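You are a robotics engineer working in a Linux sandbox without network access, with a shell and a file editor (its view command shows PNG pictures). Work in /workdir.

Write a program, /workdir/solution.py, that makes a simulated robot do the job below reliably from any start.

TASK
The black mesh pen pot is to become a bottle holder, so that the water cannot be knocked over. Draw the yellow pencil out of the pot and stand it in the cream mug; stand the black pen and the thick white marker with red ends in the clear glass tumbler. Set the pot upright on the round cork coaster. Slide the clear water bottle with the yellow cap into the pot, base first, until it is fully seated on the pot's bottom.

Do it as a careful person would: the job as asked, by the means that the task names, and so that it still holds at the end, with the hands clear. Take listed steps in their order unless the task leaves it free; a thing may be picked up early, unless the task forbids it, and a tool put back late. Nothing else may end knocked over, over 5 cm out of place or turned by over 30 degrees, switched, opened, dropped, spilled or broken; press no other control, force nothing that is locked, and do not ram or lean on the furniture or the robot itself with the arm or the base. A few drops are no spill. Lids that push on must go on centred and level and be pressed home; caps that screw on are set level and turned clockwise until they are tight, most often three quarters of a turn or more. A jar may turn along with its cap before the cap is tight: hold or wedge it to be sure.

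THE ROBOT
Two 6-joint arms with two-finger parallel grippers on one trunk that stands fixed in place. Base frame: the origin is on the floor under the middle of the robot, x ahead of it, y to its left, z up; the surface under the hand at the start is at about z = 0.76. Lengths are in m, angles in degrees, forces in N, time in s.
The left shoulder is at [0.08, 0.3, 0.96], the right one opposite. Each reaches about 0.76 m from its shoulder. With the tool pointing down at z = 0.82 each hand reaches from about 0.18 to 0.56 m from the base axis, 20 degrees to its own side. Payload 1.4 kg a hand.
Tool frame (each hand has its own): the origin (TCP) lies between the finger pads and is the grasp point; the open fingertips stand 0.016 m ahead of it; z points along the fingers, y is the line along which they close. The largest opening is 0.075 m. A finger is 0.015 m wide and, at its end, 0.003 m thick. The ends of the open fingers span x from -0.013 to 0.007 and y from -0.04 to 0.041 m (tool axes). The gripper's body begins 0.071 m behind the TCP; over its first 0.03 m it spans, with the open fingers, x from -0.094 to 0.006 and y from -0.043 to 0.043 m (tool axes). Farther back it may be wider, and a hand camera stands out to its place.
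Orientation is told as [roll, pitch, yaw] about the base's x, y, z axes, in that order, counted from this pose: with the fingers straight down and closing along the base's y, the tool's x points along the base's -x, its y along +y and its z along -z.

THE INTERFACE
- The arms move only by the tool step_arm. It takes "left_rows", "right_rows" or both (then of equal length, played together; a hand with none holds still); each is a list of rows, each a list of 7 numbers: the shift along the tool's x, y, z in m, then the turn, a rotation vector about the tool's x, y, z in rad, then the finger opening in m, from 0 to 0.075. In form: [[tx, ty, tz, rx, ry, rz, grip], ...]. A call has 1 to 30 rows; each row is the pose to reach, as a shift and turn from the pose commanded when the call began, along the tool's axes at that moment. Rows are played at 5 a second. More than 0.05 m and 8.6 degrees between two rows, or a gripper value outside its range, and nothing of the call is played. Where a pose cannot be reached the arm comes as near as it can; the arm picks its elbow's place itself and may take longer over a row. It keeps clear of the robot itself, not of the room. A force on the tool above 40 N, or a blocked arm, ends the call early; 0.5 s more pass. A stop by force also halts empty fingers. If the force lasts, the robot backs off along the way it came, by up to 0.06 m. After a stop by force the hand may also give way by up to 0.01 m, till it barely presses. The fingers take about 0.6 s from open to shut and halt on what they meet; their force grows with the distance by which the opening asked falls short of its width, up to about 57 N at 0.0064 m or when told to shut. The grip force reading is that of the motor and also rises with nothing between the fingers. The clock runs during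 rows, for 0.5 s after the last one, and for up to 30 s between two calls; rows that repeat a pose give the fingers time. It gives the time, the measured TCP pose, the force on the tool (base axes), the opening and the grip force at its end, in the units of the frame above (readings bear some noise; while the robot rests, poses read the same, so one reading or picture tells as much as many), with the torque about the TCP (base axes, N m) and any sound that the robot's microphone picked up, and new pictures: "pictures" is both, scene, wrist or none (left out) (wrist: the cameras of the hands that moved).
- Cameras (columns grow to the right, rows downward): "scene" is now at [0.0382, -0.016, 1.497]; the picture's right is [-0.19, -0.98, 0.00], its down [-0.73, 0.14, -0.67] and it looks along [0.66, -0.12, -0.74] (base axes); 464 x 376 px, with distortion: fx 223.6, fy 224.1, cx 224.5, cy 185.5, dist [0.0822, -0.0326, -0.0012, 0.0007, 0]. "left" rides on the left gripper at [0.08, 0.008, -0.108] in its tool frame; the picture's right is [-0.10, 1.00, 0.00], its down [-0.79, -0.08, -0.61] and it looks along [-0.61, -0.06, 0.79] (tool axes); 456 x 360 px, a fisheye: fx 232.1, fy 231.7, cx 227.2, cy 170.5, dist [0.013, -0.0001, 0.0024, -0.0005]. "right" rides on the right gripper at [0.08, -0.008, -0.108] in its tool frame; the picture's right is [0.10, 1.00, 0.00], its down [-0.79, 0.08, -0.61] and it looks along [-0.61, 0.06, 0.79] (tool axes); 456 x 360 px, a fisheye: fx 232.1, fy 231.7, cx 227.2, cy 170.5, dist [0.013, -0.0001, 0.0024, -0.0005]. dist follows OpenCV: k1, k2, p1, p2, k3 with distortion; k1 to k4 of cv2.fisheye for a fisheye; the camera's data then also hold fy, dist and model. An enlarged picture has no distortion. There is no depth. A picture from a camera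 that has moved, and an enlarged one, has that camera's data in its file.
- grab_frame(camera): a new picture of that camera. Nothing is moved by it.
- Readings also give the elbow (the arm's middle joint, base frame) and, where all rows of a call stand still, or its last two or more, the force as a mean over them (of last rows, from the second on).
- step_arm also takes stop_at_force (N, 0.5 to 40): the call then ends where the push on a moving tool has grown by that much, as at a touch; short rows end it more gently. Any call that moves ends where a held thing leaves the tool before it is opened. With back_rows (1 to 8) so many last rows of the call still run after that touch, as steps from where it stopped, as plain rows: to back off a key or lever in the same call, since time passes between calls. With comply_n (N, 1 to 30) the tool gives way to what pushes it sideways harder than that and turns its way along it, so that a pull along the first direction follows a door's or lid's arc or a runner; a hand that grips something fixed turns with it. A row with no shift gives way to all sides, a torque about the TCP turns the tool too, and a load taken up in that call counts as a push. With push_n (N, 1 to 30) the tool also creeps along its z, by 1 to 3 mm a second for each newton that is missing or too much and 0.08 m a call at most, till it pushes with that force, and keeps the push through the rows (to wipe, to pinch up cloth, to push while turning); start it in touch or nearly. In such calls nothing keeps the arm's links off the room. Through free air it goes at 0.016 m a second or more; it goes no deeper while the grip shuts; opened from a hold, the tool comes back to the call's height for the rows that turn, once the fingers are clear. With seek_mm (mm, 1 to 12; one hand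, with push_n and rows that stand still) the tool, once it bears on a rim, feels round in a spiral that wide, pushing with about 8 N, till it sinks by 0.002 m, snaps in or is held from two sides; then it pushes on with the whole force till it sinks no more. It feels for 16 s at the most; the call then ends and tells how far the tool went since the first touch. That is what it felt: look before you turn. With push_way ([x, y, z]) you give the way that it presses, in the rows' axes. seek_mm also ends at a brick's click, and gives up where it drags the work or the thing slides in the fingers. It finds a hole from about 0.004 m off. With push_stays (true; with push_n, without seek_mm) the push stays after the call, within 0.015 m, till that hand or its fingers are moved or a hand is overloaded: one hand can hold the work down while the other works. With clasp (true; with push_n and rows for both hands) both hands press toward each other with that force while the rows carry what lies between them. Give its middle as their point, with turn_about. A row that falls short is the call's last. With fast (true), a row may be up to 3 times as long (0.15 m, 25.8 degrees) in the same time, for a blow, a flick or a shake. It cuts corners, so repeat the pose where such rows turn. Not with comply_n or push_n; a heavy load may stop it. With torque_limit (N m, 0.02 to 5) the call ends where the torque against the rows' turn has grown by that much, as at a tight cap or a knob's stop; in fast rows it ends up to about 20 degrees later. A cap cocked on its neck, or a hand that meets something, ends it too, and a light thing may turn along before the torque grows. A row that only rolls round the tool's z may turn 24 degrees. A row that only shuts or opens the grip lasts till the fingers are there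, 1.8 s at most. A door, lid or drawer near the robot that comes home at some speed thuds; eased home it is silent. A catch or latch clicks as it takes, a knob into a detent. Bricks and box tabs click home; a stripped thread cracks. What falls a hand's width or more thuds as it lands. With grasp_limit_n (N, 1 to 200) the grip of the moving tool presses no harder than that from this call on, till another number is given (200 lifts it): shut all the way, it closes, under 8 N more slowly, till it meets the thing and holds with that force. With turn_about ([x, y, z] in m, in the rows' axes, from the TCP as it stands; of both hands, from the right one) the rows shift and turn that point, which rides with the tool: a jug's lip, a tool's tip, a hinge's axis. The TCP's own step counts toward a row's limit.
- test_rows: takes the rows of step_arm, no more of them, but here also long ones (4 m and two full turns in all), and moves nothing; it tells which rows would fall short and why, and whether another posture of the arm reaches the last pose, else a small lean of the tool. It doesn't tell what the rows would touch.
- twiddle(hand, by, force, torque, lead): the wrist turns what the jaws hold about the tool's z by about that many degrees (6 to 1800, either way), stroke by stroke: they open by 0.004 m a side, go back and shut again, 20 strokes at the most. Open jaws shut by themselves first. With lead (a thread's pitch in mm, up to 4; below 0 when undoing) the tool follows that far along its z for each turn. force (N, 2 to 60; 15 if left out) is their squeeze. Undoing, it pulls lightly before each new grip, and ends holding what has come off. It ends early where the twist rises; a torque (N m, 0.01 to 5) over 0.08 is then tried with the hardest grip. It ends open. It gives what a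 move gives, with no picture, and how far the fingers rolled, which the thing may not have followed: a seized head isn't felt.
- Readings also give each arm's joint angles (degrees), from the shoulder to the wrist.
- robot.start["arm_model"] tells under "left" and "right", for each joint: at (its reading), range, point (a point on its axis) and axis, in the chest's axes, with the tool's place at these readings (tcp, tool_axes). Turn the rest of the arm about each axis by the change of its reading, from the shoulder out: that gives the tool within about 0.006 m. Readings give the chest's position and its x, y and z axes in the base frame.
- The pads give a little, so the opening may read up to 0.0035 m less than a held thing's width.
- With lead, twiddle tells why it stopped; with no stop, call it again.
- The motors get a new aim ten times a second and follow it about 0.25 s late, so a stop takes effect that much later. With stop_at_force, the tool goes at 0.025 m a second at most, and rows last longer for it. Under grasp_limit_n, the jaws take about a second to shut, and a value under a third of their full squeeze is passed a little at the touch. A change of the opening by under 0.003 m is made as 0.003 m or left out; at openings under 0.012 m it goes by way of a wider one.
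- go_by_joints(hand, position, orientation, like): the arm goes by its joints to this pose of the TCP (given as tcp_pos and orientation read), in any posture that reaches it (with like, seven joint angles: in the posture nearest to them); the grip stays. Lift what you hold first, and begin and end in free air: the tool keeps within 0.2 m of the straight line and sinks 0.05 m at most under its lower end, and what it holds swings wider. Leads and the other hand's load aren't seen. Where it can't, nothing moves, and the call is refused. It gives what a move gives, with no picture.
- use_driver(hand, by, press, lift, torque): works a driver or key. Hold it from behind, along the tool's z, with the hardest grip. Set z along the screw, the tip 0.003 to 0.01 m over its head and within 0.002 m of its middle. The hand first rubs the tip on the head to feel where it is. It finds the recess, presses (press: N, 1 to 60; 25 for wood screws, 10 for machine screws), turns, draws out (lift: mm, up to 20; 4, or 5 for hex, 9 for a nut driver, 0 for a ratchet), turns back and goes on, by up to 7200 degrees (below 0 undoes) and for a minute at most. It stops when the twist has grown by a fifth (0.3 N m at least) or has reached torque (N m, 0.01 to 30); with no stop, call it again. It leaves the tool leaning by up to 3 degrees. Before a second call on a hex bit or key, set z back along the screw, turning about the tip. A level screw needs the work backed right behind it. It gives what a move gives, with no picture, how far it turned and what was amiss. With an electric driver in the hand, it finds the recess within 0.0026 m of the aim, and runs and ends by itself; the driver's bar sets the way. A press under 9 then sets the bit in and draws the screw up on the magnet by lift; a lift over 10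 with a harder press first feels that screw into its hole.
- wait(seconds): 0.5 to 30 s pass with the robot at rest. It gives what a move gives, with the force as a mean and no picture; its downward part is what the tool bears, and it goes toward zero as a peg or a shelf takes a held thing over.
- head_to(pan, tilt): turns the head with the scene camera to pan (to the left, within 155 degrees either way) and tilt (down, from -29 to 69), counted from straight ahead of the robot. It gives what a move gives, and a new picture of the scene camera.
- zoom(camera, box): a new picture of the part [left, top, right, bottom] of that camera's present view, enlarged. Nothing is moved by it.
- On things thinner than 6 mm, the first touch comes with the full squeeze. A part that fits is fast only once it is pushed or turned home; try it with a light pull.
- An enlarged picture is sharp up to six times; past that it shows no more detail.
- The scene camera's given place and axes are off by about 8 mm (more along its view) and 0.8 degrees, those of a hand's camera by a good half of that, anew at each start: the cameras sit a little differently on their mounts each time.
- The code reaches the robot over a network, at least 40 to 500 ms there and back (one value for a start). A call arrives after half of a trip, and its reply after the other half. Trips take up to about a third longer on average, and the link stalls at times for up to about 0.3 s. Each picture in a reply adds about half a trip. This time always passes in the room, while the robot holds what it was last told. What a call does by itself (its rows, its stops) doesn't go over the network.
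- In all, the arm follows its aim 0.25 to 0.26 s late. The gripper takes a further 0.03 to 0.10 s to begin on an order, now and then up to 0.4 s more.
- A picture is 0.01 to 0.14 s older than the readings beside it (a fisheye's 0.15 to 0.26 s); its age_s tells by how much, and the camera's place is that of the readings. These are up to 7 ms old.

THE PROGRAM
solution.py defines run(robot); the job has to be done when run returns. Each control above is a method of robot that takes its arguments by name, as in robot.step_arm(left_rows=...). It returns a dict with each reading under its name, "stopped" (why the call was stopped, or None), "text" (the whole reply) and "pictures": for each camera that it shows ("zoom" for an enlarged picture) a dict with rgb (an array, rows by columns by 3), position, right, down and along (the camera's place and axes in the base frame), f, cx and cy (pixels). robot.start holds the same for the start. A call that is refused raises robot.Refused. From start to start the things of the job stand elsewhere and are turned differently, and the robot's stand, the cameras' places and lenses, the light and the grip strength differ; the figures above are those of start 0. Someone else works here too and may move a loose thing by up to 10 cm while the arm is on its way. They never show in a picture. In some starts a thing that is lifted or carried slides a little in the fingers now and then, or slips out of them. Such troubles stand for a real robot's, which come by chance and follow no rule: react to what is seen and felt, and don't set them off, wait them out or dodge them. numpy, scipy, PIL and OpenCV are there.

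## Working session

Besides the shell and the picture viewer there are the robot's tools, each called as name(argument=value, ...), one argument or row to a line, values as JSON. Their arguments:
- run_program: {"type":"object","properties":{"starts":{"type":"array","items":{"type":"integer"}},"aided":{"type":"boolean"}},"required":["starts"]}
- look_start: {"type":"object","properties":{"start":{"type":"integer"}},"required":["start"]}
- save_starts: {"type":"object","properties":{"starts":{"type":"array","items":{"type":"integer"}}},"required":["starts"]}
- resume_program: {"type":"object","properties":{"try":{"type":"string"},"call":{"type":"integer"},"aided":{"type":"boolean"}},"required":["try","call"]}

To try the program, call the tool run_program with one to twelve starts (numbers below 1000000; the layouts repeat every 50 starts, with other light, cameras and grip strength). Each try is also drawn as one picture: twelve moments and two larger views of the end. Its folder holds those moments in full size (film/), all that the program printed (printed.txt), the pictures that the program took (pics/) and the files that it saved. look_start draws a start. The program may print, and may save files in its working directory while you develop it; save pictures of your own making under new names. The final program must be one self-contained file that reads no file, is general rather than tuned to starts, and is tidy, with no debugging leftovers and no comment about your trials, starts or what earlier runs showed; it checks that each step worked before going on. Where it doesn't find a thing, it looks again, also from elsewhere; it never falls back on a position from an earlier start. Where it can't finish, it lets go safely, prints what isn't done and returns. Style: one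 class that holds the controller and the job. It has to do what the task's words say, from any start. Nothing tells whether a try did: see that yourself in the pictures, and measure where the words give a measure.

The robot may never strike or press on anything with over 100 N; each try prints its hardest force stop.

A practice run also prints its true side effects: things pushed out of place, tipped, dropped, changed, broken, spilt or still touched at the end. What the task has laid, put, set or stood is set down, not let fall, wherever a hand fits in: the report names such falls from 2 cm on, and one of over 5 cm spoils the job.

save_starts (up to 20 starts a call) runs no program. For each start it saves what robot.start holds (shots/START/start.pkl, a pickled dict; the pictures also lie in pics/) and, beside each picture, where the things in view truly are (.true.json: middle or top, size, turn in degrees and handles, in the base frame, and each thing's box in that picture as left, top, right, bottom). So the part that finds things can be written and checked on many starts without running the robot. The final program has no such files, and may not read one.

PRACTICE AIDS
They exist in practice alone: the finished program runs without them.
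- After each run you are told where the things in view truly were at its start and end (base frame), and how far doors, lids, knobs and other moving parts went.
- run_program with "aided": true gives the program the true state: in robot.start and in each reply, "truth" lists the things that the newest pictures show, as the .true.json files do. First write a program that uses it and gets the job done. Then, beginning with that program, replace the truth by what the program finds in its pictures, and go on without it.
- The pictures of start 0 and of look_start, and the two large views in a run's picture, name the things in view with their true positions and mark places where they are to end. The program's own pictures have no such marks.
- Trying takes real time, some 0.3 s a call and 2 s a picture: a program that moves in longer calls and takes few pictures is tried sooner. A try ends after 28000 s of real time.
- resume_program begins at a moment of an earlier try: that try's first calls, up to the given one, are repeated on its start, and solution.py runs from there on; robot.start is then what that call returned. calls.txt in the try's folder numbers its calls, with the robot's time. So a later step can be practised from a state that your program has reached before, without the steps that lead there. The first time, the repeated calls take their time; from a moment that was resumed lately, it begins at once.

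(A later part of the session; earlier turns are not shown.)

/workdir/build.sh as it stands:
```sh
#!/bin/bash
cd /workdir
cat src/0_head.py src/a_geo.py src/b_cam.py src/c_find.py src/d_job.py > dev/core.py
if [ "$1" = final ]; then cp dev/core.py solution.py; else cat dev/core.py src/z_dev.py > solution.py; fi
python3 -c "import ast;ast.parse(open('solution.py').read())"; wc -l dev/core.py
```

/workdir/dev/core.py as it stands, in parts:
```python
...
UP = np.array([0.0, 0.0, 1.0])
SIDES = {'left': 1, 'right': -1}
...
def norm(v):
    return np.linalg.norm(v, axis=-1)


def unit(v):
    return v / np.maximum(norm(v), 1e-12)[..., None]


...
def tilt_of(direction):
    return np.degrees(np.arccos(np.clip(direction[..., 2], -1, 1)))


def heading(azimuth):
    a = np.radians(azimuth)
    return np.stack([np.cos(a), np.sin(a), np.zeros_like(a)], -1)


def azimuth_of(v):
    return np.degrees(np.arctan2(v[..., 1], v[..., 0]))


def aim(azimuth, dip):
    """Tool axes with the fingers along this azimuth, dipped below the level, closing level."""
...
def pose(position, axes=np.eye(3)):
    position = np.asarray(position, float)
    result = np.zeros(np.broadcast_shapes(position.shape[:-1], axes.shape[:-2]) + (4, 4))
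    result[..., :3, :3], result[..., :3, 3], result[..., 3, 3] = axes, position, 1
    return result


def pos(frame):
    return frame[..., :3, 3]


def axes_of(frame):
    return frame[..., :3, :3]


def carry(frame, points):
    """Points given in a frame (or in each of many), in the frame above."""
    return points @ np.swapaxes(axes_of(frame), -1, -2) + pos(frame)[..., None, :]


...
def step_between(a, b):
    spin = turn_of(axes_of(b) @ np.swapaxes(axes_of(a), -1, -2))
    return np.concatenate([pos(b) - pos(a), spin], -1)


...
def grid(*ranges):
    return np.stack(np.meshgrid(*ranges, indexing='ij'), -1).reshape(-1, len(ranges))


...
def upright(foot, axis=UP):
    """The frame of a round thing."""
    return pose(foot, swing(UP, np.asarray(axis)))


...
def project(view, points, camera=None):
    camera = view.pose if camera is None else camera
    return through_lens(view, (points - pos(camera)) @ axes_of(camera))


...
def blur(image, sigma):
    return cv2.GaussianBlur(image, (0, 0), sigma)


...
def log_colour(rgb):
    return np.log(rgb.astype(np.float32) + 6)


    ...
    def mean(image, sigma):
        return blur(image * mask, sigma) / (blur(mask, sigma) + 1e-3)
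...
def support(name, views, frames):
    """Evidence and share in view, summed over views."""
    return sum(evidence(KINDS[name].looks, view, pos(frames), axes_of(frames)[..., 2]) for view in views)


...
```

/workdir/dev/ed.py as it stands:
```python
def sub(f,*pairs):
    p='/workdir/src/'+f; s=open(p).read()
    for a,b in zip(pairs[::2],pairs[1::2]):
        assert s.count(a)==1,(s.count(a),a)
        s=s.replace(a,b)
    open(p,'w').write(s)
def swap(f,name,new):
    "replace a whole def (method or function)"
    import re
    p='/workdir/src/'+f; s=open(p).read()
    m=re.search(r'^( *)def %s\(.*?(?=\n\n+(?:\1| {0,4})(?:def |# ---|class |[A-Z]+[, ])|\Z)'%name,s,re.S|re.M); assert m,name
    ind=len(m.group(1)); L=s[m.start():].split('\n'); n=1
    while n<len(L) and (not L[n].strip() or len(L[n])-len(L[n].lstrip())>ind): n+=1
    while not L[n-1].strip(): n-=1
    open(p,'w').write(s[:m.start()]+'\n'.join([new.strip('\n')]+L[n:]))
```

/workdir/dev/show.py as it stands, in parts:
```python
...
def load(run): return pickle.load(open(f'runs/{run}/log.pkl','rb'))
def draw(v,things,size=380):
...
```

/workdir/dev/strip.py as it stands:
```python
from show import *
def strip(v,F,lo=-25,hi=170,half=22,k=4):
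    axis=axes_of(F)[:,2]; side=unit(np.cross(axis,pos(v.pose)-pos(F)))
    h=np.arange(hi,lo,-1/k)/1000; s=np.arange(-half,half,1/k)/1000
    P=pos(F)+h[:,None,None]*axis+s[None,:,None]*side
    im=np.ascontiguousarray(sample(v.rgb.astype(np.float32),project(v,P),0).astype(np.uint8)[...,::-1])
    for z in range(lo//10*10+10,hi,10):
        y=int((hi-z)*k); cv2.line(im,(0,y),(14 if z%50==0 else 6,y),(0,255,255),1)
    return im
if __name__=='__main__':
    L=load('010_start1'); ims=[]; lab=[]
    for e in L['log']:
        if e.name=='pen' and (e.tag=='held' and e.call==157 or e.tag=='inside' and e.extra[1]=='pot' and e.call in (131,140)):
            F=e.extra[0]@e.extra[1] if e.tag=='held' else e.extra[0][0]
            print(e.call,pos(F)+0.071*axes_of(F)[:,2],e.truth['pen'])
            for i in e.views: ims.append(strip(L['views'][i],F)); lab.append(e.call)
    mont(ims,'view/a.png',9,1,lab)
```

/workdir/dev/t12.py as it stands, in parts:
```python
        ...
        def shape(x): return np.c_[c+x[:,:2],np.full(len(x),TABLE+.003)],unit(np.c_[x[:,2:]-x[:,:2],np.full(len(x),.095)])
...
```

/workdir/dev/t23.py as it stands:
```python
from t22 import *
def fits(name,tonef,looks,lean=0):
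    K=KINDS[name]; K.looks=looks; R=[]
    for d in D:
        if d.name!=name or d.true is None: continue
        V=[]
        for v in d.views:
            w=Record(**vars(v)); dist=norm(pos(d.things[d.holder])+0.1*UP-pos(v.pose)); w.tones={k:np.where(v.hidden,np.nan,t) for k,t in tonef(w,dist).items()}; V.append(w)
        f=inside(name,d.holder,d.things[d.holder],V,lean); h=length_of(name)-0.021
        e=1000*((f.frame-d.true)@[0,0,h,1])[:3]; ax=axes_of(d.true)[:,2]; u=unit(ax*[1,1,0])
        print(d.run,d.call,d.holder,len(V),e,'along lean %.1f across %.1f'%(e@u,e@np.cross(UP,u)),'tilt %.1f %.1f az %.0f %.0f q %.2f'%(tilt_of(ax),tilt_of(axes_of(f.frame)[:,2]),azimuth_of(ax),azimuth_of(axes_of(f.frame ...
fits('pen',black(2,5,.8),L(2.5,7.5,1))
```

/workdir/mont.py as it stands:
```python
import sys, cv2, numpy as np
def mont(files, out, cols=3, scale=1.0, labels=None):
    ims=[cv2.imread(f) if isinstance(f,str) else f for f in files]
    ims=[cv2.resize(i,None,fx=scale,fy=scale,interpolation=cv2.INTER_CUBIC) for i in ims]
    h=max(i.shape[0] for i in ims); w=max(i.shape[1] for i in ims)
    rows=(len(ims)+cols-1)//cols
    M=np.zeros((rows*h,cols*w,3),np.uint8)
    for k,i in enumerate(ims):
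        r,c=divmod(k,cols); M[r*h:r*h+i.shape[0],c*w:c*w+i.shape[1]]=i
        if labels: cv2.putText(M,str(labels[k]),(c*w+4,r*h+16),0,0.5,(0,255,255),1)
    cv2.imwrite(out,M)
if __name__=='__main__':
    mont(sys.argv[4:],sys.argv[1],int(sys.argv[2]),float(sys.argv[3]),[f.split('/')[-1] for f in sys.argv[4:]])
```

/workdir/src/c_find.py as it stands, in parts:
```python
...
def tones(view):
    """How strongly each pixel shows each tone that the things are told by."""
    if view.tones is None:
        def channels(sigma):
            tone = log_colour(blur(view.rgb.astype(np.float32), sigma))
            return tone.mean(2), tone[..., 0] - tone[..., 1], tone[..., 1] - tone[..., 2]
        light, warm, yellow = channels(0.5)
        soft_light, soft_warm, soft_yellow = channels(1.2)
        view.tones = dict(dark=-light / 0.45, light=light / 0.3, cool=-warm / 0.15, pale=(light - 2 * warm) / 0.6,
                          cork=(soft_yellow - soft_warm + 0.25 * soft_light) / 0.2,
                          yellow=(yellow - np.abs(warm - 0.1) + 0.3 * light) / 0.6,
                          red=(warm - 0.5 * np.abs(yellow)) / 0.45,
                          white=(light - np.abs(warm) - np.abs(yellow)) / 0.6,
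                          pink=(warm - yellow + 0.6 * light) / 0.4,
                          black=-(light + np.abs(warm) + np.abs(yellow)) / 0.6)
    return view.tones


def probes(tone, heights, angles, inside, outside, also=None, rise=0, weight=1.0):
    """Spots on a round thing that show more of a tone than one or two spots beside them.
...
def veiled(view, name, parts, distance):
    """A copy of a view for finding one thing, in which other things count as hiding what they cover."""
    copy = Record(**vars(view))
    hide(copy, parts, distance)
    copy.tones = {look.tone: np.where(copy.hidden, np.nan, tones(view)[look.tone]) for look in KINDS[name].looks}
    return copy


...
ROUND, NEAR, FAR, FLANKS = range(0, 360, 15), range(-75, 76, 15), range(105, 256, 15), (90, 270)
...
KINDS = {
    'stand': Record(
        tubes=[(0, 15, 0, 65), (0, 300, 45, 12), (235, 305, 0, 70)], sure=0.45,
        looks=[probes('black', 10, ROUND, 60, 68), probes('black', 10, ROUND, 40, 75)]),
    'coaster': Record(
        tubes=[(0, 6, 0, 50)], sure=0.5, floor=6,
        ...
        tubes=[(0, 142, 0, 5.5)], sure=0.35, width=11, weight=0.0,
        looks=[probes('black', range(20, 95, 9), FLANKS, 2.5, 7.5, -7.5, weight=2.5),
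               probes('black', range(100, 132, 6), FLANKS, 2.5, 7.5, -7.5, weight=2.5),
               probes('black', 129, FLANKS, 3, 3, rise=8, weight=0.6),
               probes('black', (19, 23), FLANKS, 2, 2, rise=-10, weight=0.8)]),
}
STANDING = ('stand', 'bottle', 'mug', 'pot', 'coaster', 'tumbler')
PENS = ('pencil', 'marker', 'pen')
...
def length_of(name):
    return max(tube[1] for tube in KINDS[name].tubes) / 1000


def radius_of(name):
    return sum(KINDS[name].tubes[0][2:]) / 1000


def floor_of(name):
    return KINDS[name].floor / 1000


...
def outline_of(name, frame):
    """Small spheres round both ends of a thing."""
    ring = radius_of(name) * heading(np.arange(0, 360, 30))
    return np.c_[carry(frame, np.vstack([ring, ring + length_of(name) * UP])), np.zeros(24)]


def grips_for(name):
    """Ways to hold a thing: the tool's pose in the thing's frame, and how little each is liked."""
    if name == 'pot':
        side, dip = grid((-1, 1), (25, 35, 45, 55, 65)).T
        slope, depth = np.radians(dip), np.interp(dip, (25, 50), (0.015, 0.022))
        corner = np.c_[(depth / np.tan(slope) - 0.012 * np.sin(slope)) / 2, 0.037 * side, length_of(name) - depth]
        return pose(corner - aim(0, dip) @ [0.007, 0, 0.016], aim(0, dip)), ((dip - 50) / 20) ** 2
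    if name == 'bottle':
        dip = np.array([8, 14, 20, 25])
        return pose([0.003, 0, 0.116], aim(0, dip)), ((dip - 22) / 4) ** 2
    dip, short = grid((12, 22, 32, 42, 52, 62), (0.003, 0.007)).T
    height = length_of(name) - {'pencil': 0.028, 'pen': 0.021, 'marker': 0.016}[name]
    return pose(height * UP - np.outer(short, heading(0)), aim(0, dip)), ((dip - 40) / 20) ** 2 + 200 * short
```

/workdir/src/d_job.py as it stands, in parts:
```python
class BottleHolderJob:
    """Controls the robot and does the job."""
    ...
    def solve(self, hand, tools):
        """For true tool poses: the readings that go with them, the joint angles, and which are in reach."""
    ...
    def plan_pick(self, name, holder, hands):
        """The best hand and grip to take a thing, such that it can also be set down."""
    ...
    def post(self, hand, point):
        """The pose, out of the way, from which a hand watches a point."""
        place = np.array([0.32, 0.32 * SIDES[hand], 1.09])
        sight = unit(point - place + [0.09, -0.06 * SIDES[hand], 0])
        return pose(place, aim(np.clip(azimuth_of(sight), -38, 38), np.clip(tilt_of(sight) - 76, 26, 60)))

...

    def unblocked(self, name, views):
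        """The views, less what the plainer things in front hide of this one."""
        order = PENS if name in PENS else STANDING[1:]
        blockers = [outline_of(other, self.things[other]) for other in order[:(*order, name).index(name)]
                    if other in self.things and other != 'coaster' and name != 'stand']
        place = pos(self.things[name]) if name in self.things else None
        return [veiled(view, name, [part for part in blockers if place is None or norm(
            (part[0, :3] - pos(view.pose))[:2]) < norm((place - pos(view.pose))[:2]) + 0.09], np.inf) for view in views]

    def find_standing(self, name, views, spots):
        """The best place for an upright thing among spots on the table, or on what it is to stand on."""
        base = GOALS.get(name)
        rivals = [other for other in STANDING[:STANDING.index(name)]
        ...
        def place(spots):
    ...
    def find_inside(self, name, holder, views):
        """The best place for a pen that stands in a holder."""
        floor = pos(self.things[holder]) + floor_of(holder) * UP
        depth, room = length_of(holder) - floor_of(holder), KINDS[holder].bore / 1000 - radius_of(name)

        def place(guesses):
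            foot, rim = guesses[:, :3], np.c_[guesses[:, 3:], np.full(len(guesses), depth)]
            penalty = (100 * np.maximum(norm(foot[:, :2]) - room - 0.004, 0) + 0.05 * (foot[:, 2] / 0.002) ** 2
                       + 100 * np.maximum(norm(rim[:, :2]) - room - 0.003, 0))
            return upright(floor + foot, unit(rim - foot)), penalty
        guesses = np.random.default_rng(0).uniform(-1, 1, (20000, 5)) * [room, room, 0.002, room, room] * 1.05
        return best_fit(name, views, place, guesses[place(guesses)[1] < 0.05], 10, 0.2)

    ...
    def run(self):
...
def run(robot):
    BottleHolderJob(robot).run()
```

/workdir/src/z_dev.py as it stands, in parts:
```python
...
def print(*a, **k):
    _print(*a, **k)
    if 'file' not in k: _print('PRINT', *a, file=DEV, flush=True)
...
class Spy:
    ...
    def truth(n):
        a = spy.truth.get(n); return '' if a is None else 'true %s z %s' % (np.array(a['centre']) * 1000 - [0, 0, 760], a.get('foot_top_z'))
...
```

```bash
cd /workdir && echo $PYTHONPATH; time python3 dev/t23.py
```

```text
010_start1 37 pot 3 [ 2.59 -0.37 -1.05] along lean -0.4 across -2.6 tilt 7.0 6.9 az 90 84 q 0.67
010_start1 46 pot 3 [-0.65 -3.19 -0.13] along lean -3.2 across 0.7 tilt 7.0 8.4 az 90 166 q 0.64
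010_start1 81 pot 3 [-0.01 -0.39 -0.6 ] along lean -0.4 across 0.0 tilt 7.0 6.7 az 90 103 q 0.51
010_start1 91 pot 3 [-0.18 -2.14 -0.72] along lean -2.1 across 0.2 tilt 7.0 6.9 az 90 79 q 0.51
010_start1 140 pot 3 [ 0.16 -2.34 -1.06] along lean -2.3 across -0.2 tilt 7.0 6.9 az 90 84 q 0.75
011_start0 37 pot 3 [ 0.19  4.49 -1.51] along lean -4.3 across 1.2 tilt 6.5 7.2 az -77 -80 q 0.82
011_start0 46 pot 3 [-0.2   1.81 -0.55] along lean -1.8 across 0.2 tilt 6.5 5.6 az -77 -90 q 0.74
011_start0 84 pot 3 [-0.53  3.71 -1.56] along lean -3.7 across 0.3 tilt 6.5 7.7 az -77 -82 q 0.78
011_start0 92 pot 3 [-1.44  2.67 -1.62] along lean -2.9 across -0.8 tilt 6.5 8.2 az -77 -88 q 0.73
011_start0 135 pot 3 [-0.1   1.22 -1.05] along lean -1.2 across 0.2 tilt 6.5 6.7 az -77 -86 q 0.66
011_start0 175 tumbler 3 [6.52 6.63 1.51] along lean 0.0 across 0.0 tilt 0.0 11.9 az 0 31 q 0.95
011_start1 37 pot 3 [ 1.14  0.86 -0.31] along lean 0.9 across -1.1 tilt 7.0 7.3 az 90 84 q 0.67
011_start1 49 pot 3 [ 1.62 -2.76 -1.89] along lean -2.8 across -1.6 tilt 7.0 8.7 az 90 167 q 0.59
011_start1 91 pot 3 [ 1.82 -2.5  -0.19] along lean -2.5 across -1.8 tilt 7.0 6.9 az 90 73 q 0.49
011_start1 139 pot 3 [ 0.31 -2.85 -1.76] along lean -2.8 across -0.3 tilt 7.0 5.0 az 90 93 q 0.68
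011_start1 178 tumbler 3 [-2.84  1.09  0.14] along lean 3.0 across -0.6 tilt 34.3 37.8 az 170 171 q 0.48
011_start1 224 tumbler 3 [-3.72  0.64  0.38] along lean 3.8 across 0.0 tilt 34.3 38.0 az 170 171 q 0.53
011_start2 37 pot 3 [ 3.6   1.64 -0.06] along lean -3.9 across -0.2 tilt 6.5 4.6 az -159 -156 q 0.65
011_start2 46 pot 3 [6.48 1.43 0.55] along lean -6.6 across 1.0 tilt 6.5 4.4 az -159 -153 q 0.76
011_start2 89 pot 3 [ 2.66  3.62 -0.55] along lean -3.9 across -2.3 tilt 6.5 4.6 az -157 -165 q 0.59
011_start2 98 pot 3 [ 5.65  1.63 -0.32] along lean -5.8 across 0.7 tilt 6.5 4.3 az -157 -141 q 0.71
011_start2 135 pot 3 [ 3.03  3.2  -0.19] along lean -4.3 across -1.1 tilt 5.5 2.3 az -148 -177 q 0.58
011_start2 143 pot 3 [ 2.94  1.96 -0.24] along lean -3.5 across -0.1 tilt 5.5 3.4 az -148 -152 q 0.61
011_start2 180 tumbler 3 [ 4.79 -3.67  1.41] along lean 5.8 across 1.6 tilt 9.2 17.0 az -53 -48 q 0.71
011_start2 230 tumbler 3 [ 5.42 -4.12  0.93] along lean 6.5 across 1.8 tilt 9.2 17.5 az -53 -48 q 0.70
011_start2 307 tumbler 3 [ 4.53 -3.65  1.54] along lean 5.6 across 1.4 tilt 9.2 16.9 az -53 -48 q 0.71
011_start3 37 pot 3 [-0.56  2.35  0.18] along lean -0.5 across 2.4 tilt 6.7 8.4 az 2 3 q 0.57
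011_start3 45 pot 3 [-31.35  -0.1   -1.77] along lean -31.3 across 1.0 tilt 6.7 7.0 az 2 159 q 0.72
011_start3 51 pot 3 [-1.53  1.94 -1.3 ] along lean -1.5 across 2.0 tilt 6.7 7.7 az 2 0 q 0.70
011_start3 63 pot 3 [-2.37  1.   -0.34] along lean -2.3 across 1.1 tilt 6.7 7.3 az 2 -6 q 0.65
011_start3 136 pot 3 [ 3.11  9.18 -4.53] along lean 3.4 across 9.1 tilt 6.7 15.2 az 2 42 q 0.40
011_start3 179 pot 3 [ 0.12  4.13 -0.89] along lean 0.3 across 4.1 tilt 6.7 7.3 az 2 24 q 0.55
011_start3 212 tumbler 3 [-2.33  3.49  1.5 ] along lean 3.9 across -1.5 tilt 34.0 36.4 az 145 145 q 0.66
013_start2 37 pot 3 [ 3.19  3.29 -0.31] along lean -4.2 across -1.9 tilt 6.5 4.6 az -159 -157 q 0.65
013_start2 45 pot 3 [ 3.9   1.84 -0.5 ] along lean -4.3 across -0.3 tilt 6.5 4.5 az -159 -162 q 0.62
013_start2 83 pot 3 [3.39 1.6  0.31] along lean -3.7 across -0.2 tilt 6.5 4.5 az -158 -155 q 0.62
013_start2 92 pot 3 [4.21 0.99 0.08] along lean -4.3 across 0.7 tilt 6.5 5.5 az -158 -149 q 0.60
013_start2 112 pot 3 [1.65 5.01 1.07] along lean -4.8 across 2.1 tilt 11.5 7.0 az -85 -70 q 0.59
013_start2 120 pot 3 [1.66 3.19 2.89] along lean -3.0 across 1.9 tilt 11.5 7.7 az -85 -86 q 0.71
013_start2 126 pot 3 [ 0.68  4.11 -0.91] along lean -4.0 across 1.0 tilt 11.5 7.9 az -85 -89 q 0.71
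013_start2 164 pot 3 [ 1.63  3.29 -0.57] along lean -3.1 across 1.9 tilt 11.5 8.8 az -85 -83 q 0.66
013_start2 205 pot 3 [4.84 1.31 2.45] along lean 4.5 across 2.3 tilt 34.8 31.0 az -12 -26 q 0.32
013_start2 213 pot 3 [ 1.17 -0.2  -0.38] along lean 1.2 across 0.1 tilt 34.8 33.9 az -12 -15 q 0.32
real	0m15.528s
user	0m14.556s
sys	0m1.762s
```

```bash
cd /workdir && python3 - <<'E'
import sys; sys.path.insert(0,'dev')
from ed import *
sub('c_find.py',
"black=-(light + np.abs(warm) + np.abs(yellow)) / 0.6)",
"black=-2 * soft_light - 5 * (np.abs(soft_warm) + np.abs(soft_yellow)))",
"""        looks=[probes('black', range(20, 95, 9), FLANKS, 2.5, 7.5, -7.5, weight=2.5),
               probes('black', range(100, 132, 6), FLANKS, 2.5, 7.5, -7.5, weight=2.5),
               probes('black', 129, FLANKS, 3, 3, rise=8, weight=0.6),
               probes('black', (19, 23), FLANKS, 2, 2, rise=-10, weight=0.8)]),""",
"""        looks=[probes('black', range(20, 95, 6), FLANKS, 2.5, 7.5, -7.5, weight=2.5),
               probes('black', range(98, 132, 4), FLANKS, 2.5, 7.5, -7.5, weight=2.5),
               probes('black', 129, FLANKS, 3, 3, rise=8, weight=0.3),
               probes('black', (19, 23), FLANKS, 2, 2, rise=-10, weight=0.5)]),""")
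sub('d_job.py',"guesses[place(guesses)[1] < 0.05], 10, 0.2)","guesses[place(guesses)[1] < 0.05], 10)")
E
./build.sh; cat > dev/t24.py <<'E'
from show import *
D=pickle.load(open('dev/pens.pkl','rb')); st=pickle.load(open('shots/0/start.pkl','rb')); job=BottleHolderJob(Record(start=st))
for name in sys.argv[1:] or PENS:
    E=[];Q=[];FQ=[]
    for d in D:
        if d.name!=name: continue
        job.things=dict(d.things)
        V=[veiled(Record(**{**vars(v),'tones':None}),name,[],0) for v in d.views]
        f=job.find_inside(name,d.holder,V); h=length_of(name)-0.021
        if d.true is None: FQ.append(f.quality*KINDS[name].sure); continue
        e=1000*((f.frame-d.true)@[0,0,h,1])[:3]; u=unit(axes_of(d.true)[:,2]*[1,1,0]); a,c=e@u,e@np.cross(UP,u)
        E.append((a,c)); Q.append(f.quality*KINDS[name].sure)
        if abs(a)>7 or abs(c)>3.5 or f.quality<1.2: print('  ',d.run,d.call,d.holder,'along %.1f across %.1f q %.2f'%(a,c,Q[-1]),'tilt %.0f %.0f'%(tilt_of(axes_of(d.true)[:,2]),tilt_of(axes_of(f.frame)[:,2])))
    print(name,'mean',np.mean(E,0),'sd',np.std(E,0),'q',np.percentile(Q,[0,10,50]),'false',np.sort(FQ)[-4:])
E
python3 dev/t24.py
```

```text
1326 dev/core.py
   011_start0 84 mug along 2.6 across -6.2 q 0.40 tilt 34 35
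pencil mean [ 4.4  -1.09] sd [1.19 1.82] q [0.4  0.48 0.61] false [0.12 0.13 0.15 0.17]
   011_start1 130 tumbler along 7.9 across 0.9 q 0.87 tilt 5 16
   011_start1 156 tumbler along 8.0 across 0.1 q 0.91 tilt 5 16
   011_start1 178 tumbler along 7.9 across 0.8 q 0.88 tilt 5 15
   011_start3 190 tumbler along 7.1 across -0.7 q 0.76 tilt 7 15
marker mean [ 2.19 -0.13] sd [2.95 0.6 ] q [0.67 0.71 0.84] false [0.19 0.23 0.23 0.24]
   011_start3 45 pot along -31.7 across 1.3 q 0.68 tilt 7 9
   011_start3 136 pot along 3.4 across 9.0 q 0.40 tilt 7 15
   011_start3 179 pot along 0.2 across 4.1 q 0.55 tilt 7 7
   013_start2 205 pot along 4.6 across 2.3 q 0.27 tilt 35 31
   013_start2 213 pot along 3.7 across 1.1 q 0.30 tilt 35 32
pen mean [-2.03  0.68] sd [5.7  1.88] q [0.27 0.48 0.65] false [0.2  0.2  0.23 0.23]
```

```bash
cd /workdir && cat > dev/t25.py <<'E'
from show import *
D=pickle.load(open('dev/pens.pkl','rb')); st=pickle.load(open('shots/0/start.pkl','rb')); job=BottleHolderJob(Record(start=st))
ims=[];lab=[]
for d in D:
    if d.name=='pen' and d.true is not None and (d.run[-1],d.call) in [('3',45),('3',136),('2',205)]:
        job.things=dict(d.things)
        V=[veiled(Record(**{**vars(v),'tones':None}),'pen',[],0) for v in d.views]
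        f=job.find_inside('pen',d.holder,V)
        for v in V:
            im=draw(v,{'pen':f.frame},360)
            k=360/v.rgb.shape[0]
            for u in (project(v,carry(d.true,np.array([[0,0,0],[0,0,0.142]])))+.5)*k: cv2.circle(im,(int(u[0]),int(u[1])),4,(0,0,255),1)
            ims.append(im); lab.append('%d %.2f %.2f'%(d.call,*[support('pen',[v],F[None])[0,0] for F in (f.frame,d.true)]))
mont(ims,'view/a.png',3,1,lab)
E
python3 dev/t25.py
```

```text
(no output)
```

View /workdir/view/a.png

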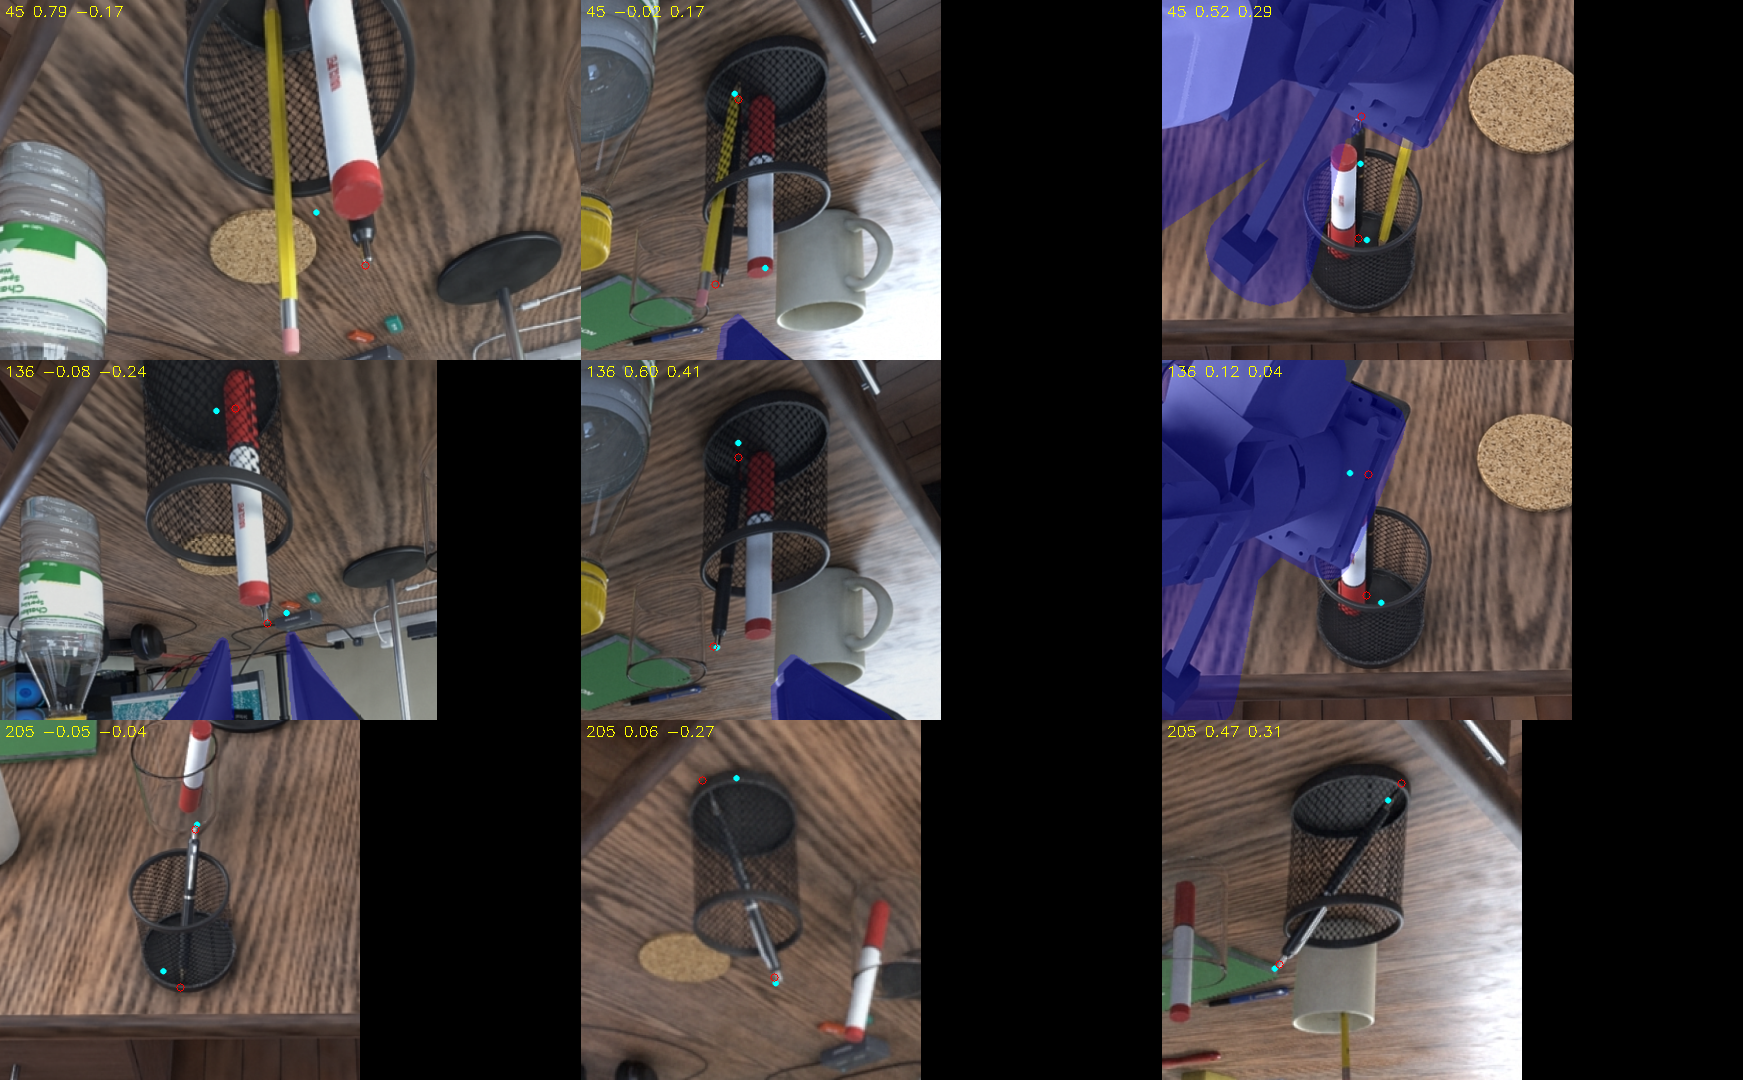

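```bash
cd /workdir && cat > dev/t26.py <<'E'
from show import *
D=pickle.load(open('dev/pens.pkl','rb')); st=pickle.load(open('shots/0/start.pkl','rb')); job=BottleHolderJob(Record(start=st))
def chans(v,s=1.2):
    tone=log_colour(blur(v.rgb.astype(np.float32),s))
    return tone.mean(2),tone[...,0]-tone[...,1],tone[...,1]-tone[...,2]
def test(tag,tonef,looks,name='pen'):
    KINDS[name].looks=looks; E=[];Q=[];FQ=[];out=[]
    for d in D:
        if d.name!=name: continue
        job.things=dict(d.things); V=[]
        for v in d.views:
            w=Record(**vars(v)); w.tones={k:np.where(v.hidden,np.nan,t) for k,t in tonef(w).items()}; V.append(w)
        f=job.find_inside(name,d.holder,V); h=length_of(name)-0.021
        if d.true is None: FQ.append(f.quality*KINDS[name].sure); continue
        e=1000*((f.frame-d.true)@[0,0,h,1])[:3]; u=unit(axes_of(d.true)[:,2]*[1,1,0]); a,c=e@u,e@np.cross(UP,u)
        E.append((a,c)); Q.append(f.quality*KINDS[name].sure)
        if abs(a)>7 or abs(c)>3.5 or Q[-1]<0.36: out.append('%s/%d %.0f,%.0f q%.2f'%(d.run[-1],d.call,a,c,Q[-1]))
    print(tag,'mean',np.mean(E,0),'sd',np.std(E,0),'q',np.percentile(Q,[0,10,50]),'false',np.sort(FQ)[-2:],out,flush=True)
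def T(p,wl,wc=5):
    def f(v):
        l,w,y=chans(v); c=np.abs(w)+np.abs(y); R=dict(black=-2*l-5*c,plain=-wl*l-wc*c)
        return {k:np.maximum(t,np.percentile(t[~v.hidden] if (~v.hidden).any() else t,p)) for k,t in R.items()}
    return f
def L(top,wl=2.5,wh=2.5):
    return [probes('black', range(20, 95, 6), FLANKS, 2.5, 7.5, -7.5, weight=wl),probes(top, range(98, 132, 4), FLANKS, 2.5, 7.5, -7.5, weight=wh),
            probes(top, 129, FLANKS, 3, 3, rise=8, weight=0.3),probes('black', (19, 23), FLANKS, 2, 2, rise=-10, weight=0.5)]
C=[('clamp30',T(30,2),L('black')),('clamp50',T(50,2),L('black')),('plain0',T(30,0,7),L('plain')),('plain.5',T(30,0.5,7),L('plain')),('plain1',T(30,1,8),L('plain')),('plain1hi',T(30,1,8),L('plain',2,3.5)),('p10',T(10,1,8),L('plain')),('p50',T(50,1,8),L('plain'))]
for t,f,l in C[int(sys.argv[1])::2]: test(t,f,l)
E
python3 dev/t26.py 0 > /tmp/a & python3 dev/t26.py 1 > /tmp/b; wait; cat /tmp/a /tmp/b
```

```text
clamp30 mean [-1.58  0.46] sd [3.29 1.36] q [0.26 0.46 0.63] false [0.23 0.24] ['3/179 -2,4 q0.52', '2/205 5,2 q0.26', '2/213 2,-0 q0.31']
plain0 mean [-2.58  1.74] sd [6.81 4.91] q [0.19 0.36 0.47] false [0.2  0.21] ['1/178 4,8 q0.44', '1/224 4,9 q0.44', '2/98 -2,-8 q0.40', '2/143 -7,1 q0.35', '3/37 -1,4 q0.45', '3/136 -41,29 q0.31', '3/179 -2,5 q0.41', '2/92 -5,2 q0.32', '2/126 0,6 q0.46', '2/205 2,2 q0.19', '2/213 -1,2 q0.33']
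plain1 mean [-1.69  0.47] sd [3.25 1.28] q [0.23 0.49 0.6 ] false [0.24 0.25] ['3/136 -2,2 q0.34', '3/179 -2,4 q0.49', '2/205 3,2 q0.23', '2/213 2,1 q0.32']
p10 mean [-1.59  0.57] sd [3.32 1.26] q [0.23 0.49 0.6 ] false [0.23 0.24] ['3/136 -1,3 q0.36', '3/179 -2,4 q0.50', '2/205 3,2 q0.23', '2/213 4,1 q0.32']
clamp50 mean [-1.36  0.68] sd [3.39 1.84] q [0.27 0.46 0.63] false [0.24 0.24] ['3/136 3,9 q0.40', '3/179 0,4 q0.52', '2/205 5,2 q0.27', '2/213 4,1 q0.30']
plain.5 mean [-1.75  0.69] sd [3.26 1.77] q [0.18 0.44 0.52] false [0.22 0.23] ['1/178 4,8 q0.43', '1/224 3,-4 q0.51', '3/136 -2,2 q0.30', '3/179 -2,4 q0.46', '2/205 3,2 q0.18', '2/213 2,2 q0.28']
plain1hi mean [-1.6  0.6] sd [3.31 1.21] q [0.26 0.47 0.59] false [0.28 0.29] ['3/136 -1,1 q0.32', '3/179 -2,4 q0.46', '2/205 3,2 q0.26']
p50 mean [-2.78  0.48] sd [7.81 1.32] q [0.22 0.47 0.6 ] false [0.24 0.25] ['3/136 -49,1 q0.30', '3/179 -2,4 q0.46', '2/205 3,2 q0.22', '2/213 2,1 q0.33']
```

```bash
cd /workdir && python3 - <<'E'
s=open('dev/t26.py').read()
s=s[:s.index("C=[('clamp30'")]+'''
def T2(p,wl,wc,q=50,both=False,s0=0.5):
    def f(v):
        l,w,y=chans(v); l0=chans(v,s0)[0]; c=np.abs(w)+np.abs(y); ok=~v.hidden if (~v.hidden).any() else v.hidden
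        R=dict(black=-2*l-5*c,plain=wl*blur(np.abs(l0-np.percentile(l0[ok],q)),1.2)-wc*c)
        if both: R['black']=R['plain']
        return {k:np.maximum(t,np.percentile(t[ok],p)) for k,t in R.items()}
    return f
C=[('ex',T2(30,2,5),L('plain')),('ex70',T2(30,2,5,70),L('plain')),('exboth',T2(30,2,5,70,True),L('plain')),('ex3',T2(30,3,7,60),L('plain')),('ex3hi',T2(30,3,7,60),L('plain',2,3.5)),('ex3both',T2(30,3,7,60,True),L('plain'))]
for t,f,l in C[int(sys.argv[1])::2]: test(t,f,l)
'''
open('dev/t26.py','w').write(s)
E
python3 dev/t26.py 0 > /tmp/a & python3 dev/t26.py 1 > /tmp/b; wait; cat /tmp/a /tmp/b
```

```text
ex mean [-1.19  0.96] sd [3.04 1.73] q [0.3  0.46 0.6 ] false [0.24 0.26] ['1/178 6,7 q0.39', '1/224 5,7 q0.46', '3/179 -2,4 q0.48', '2/205 2,1 q0.30', '2/213 4,1 q0.33']
exboth mean [-1.63  1.24] sd [3.33 3.69] q [0.31 0.39 0.6 ] false [0.24 0.24] ['1/178 -13,23 q0.33', '3/45 -1,4 q0.60', '3/179 0,4 q0.52', '2/205 2,1 q0.31', '2/213 3,1 q0.35']
ex3hi mean [-1.93  1.99] sd [3.7  4.71] q [0.4  0.46 0.68] false [0.32 0.32] ['1/49 -3,6 q0.57', '1/91 -9,21 q0.44', '1/178 -14,23 q0.44', '1/224 4,7 q0.53', '3/179 -1,4 q0.60']
ex70 mean [-1.31  0.93] sd [3.09 1.79] q [0.28 0.46 0.62] false [0.24 0.25] ['1/178 5,7 q0.44', '1/224 5,7 q0.46', '3/179 -2,4 q0.50', '2/205 3,2 q0.28', '2/213 2,1 q0.35']
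ex3 mean [-1.74  1.27] sd [3.67 3.73] q [0.33 0.49 0.66] false [0.28 0.29] ['1/178 -16,23 q0.34', '1/224 5,7 q0.50', '3/179 -2,4 q0.55', '2/205 3,1 q0.33']
ex3both mean [-1.96  1.98] sd [3.78 5.1 ] q [0.39 0.47 0.65] false [0.3  0.32] ['1/178 -14,24 q0.48', '1/224 -14,24 q0.48', '3/45 -1,4 q0.67', '3/179 -2,4 q0.57']
```

```bash
cd /workdir && python3 - <<'E'
import sys; sys.path.insert(0,'dev')
from ed import *
sub('c_find.py',
"black=-2 * soft_light - 5 * (np.abs(soft_warm) + np.abs(soft_yellow)))",
"black=np.maximum(black, np.percentile(black, 30)))",
"        view.tones = dict(dark",
"        black = -2 * soft_light - 5 * (np.abs(soft_warm) + np.abs(soft_yellow))\n        view.tones = dict(dark",
"""    dip, short = grid((12, 22, 32, 42, 52, 62), (0.003, 0.007)).T
    height = length_of(name) - {'pencil': 0.028, 'pen': 0.021, 'marker': 0.016}[name]
    return pose(height * UP - np.outer(short, heading(0)), aim(0, dip)), ((dip - 40) / 20) ** 2 + 200 * short""",
"""    dip, kind = grid((12, 22, 32, 42, 52, 62, 75), range(3)).T
    short, higher = np.array([(0.003, 0), (0.007, 0), (0.009, 0.008)])[kind].T
    height = length_of(name) - {'pencil': 0.028, 'pen': 0.021, 'marker': 0.016}[name] + higher
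    return (pose(np.outer(height, UP) - np.outer(short, heading(0)), aim(0, dip)),
            ((dip - 40) / 20) ** 2 + 200 * short + 1000 * higher)""")
swap('d_job.py','unblocked','''
    def unblocked(self, name, views):
        """The views, less what the plainer upright things in front hide of this one."""
        before = STANDING[1:STANDING.index(name)] if name in STANDING else ()
        blockers = [outline_of(other, self.things[other]) for other in before
                    if other in self.things and other != 'coaster']

        def in_front(part, view):
            return name not in self.things or (norm((part[0, :3] - pos(view.pose))[:2])
                                               < norm((pos(self.things[name]) - pos(view.pose))[:2]) + 0.09)
        return [veiled(view, name, [part for part in blockers if in_front(part, view)], np.inf) for view in views]
''')
E
./build.sh; cat > dev/t27.py <<'E'
from show import *
import time
L=load('013_start2'); st=pickle.load(open('shots/2/start.pkl','rb')); job=BottleHolderJob(Record(start=st))
e=[e for e in L['log'] if e.call==213][-1]; T0=dict(e.things); print({k:pos(v) for k,v in T0.items()})
for h in SIDES:
    a=job.arms[h]; r,j,_=job.solve(h,job.post(h,np.array([.55,0,.8]))[None]); a.reading,a.joints=r[0],j[0]
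for name in sys.argv[1:]:
  for az in range(0,360,45):
    job.things=dict(T0); fl=pos(T0['pot'])+floor_of('pot')*UP; r=radius_of(name)
    if name=='marker': job.things['pen']=job.things['marker']
    foot=fl-(0.036-(0.002 if name!='marker' else 0.008))*heading(az)+0.005*UP*(name=='marker'); rim=fl+0.095*UP+(0.036-r*1.2)*heading(az)
    job.things[name]=upright(foot,unit(rim-foot)); t=time.time()
    p=job.plan_pick(name,'tumbler',SIDES)
    print(name,az,'tilt %.0f'%tilt_of(unit(rim-foot)),p.hand,'%.0f'%p.cost,'az %.0f dip %.0f roll %.0f'%(azimuth_of(axes_of(p.tool)[:,2]),tilt_of(axes_of(p.tool)[:,2])-90,tilt_of(axes_of(p.tool)[:,1])-90),pos(p.grip)*1000,'%.0f'%(tilt_of(axes_of(p.grip)[:,2])-90),'%.1fs'%(time.time()-t))
E
python3 dev/t27.py pen marker
```

```text
1331 dev/core.py
{'stand': array([0.85, 0.05, 0.76]), 'bottle': array([ 0.48, -0.29,  0.76]), 'mug': array([0.64, 0.3 , 0.76]), 'pot': array([0.51, 0.09, 0.76]), 'coaster': array([ 0.61, -0.12,  0.76]), 'tumbler': array([0.68, 0.11, 0.76]), 'pencil': array([0.64, 0.29, 0.77]), 'marker': array([0.68, 0.1 , 0.78]), 'pen': array([0.48, 0.09, 0.76])}
pen 0 tilt 34 left 38 az 0 dip 56 roll 0 [ -9.   0. 129.] 22 3.5s
pen 45 tilt 34 left 39 az -34 dip 22 roll 31 [ -9.   0. 129.] 12 3.5s
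pen 90 tilt 34 left 39 az -0 dip 14 roll 33 [ -9.   0. 129.] 12 3.5s
pen 135 tilt 34 right 43 az 47 dip 16 roll 33 [ -9.   0. 129.] 12 3.6s
pen 180 tilt 34 left 43 az -81 dip 34 roll -33 [ -9.   0. 129.] 32 3.8s
pen 225 tilt 34 left 39 az -41 dip 12 roll -34 [ -9.   0. 129.] 12 3.7s
pen 270 tilt 34 left 39 az -14 dip 23 roll -30 [ -9.   0. 129.] 12 3.8s
pen 315 tilt 34 left 39 az -50 dip 56 roll 2 [ -9.   0. 129.] 22 3.6s
marker 0 tilt 30 left 39 az -14 dip 62 roll 4 [ -7.   0. 119.] 32 3.8s
marker 45 tilt 30 left 42 az 28 dip 41 roll 7 [ -3.   0. 119.] 12 3.7s
marker 90 tilt 30 left 44 az -75 dip 3 roll 9 [ -3.   0. 119.] 32 3.7s
marker 135 tilt 30 left 40 az -54 dip 2 roll -6 [ -3.   0. 119.] 32 3.8s
marker 180 tilt 30 left 37 az 0 dip 2 roll 0 [ -3.   0. 119.] 32 3.9s
marker 225 tilt 30 left 44 az -55 dip 20 roll -28 [ -7.   0. 119.] 12 3.8s
marker 270 tilt 30 left 40 az -72 dip 62 roll -5 [ -7.   0. 119.] 32 3.9s
marker 315 tilt 30 left 38 az -36 dip 62 roll -3 [ -7.   0. 119.] 32 3.6s
```

```bash
cd /workdir && cat > dev/t28.py <<'E'
from strip import *
ims=[];lab=[]
for run in sys.argv[2:]:
  L=load(run)
  for e in L['log']:
    if e.name==sys.argv[1] and e.tag=='held':
        F=e.extra[0]@e.extra[2]; t=e.truth[e.name]
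        print(run,e.call,'centre z est %.0f true %.0f'%(1000*(F@[0,0,length_of(e.name)/2,1])[2],1000*t['centre'][2]),'change',1000*step_between(e.extra[1],e.extra[2])[:3])
        for i in e.views: ims.append(strip(L['views'][i],F,-20,190,14,2.5)); lab.append(e.call)
mont(ims[:24],'view/a.png',24,1,lab)
E
python3 dev/t28.py pencil 011_start0 011_start1 011_start2 013_start2 011_start3
```

```text
011_start0 62 centre z est 948 true 953 change [ 2.96 -0.78  2.55]
011_start1 62 centre z est 946 true 949 change [ 3.36 -0.16  1.82]
011_start2 67 centre z est 947 true 950 change [1.37 0.1  0.27]
013_start2 56 centre z est 957 true 970 change [8.07 0.23 8.25]
013_start2 68 centre z est 875 true 883 change [-5.66  0.93 -1.87]
011_start3 105 centre z est 946 true 952 change [ 1.66 -0.57  3.05]
```

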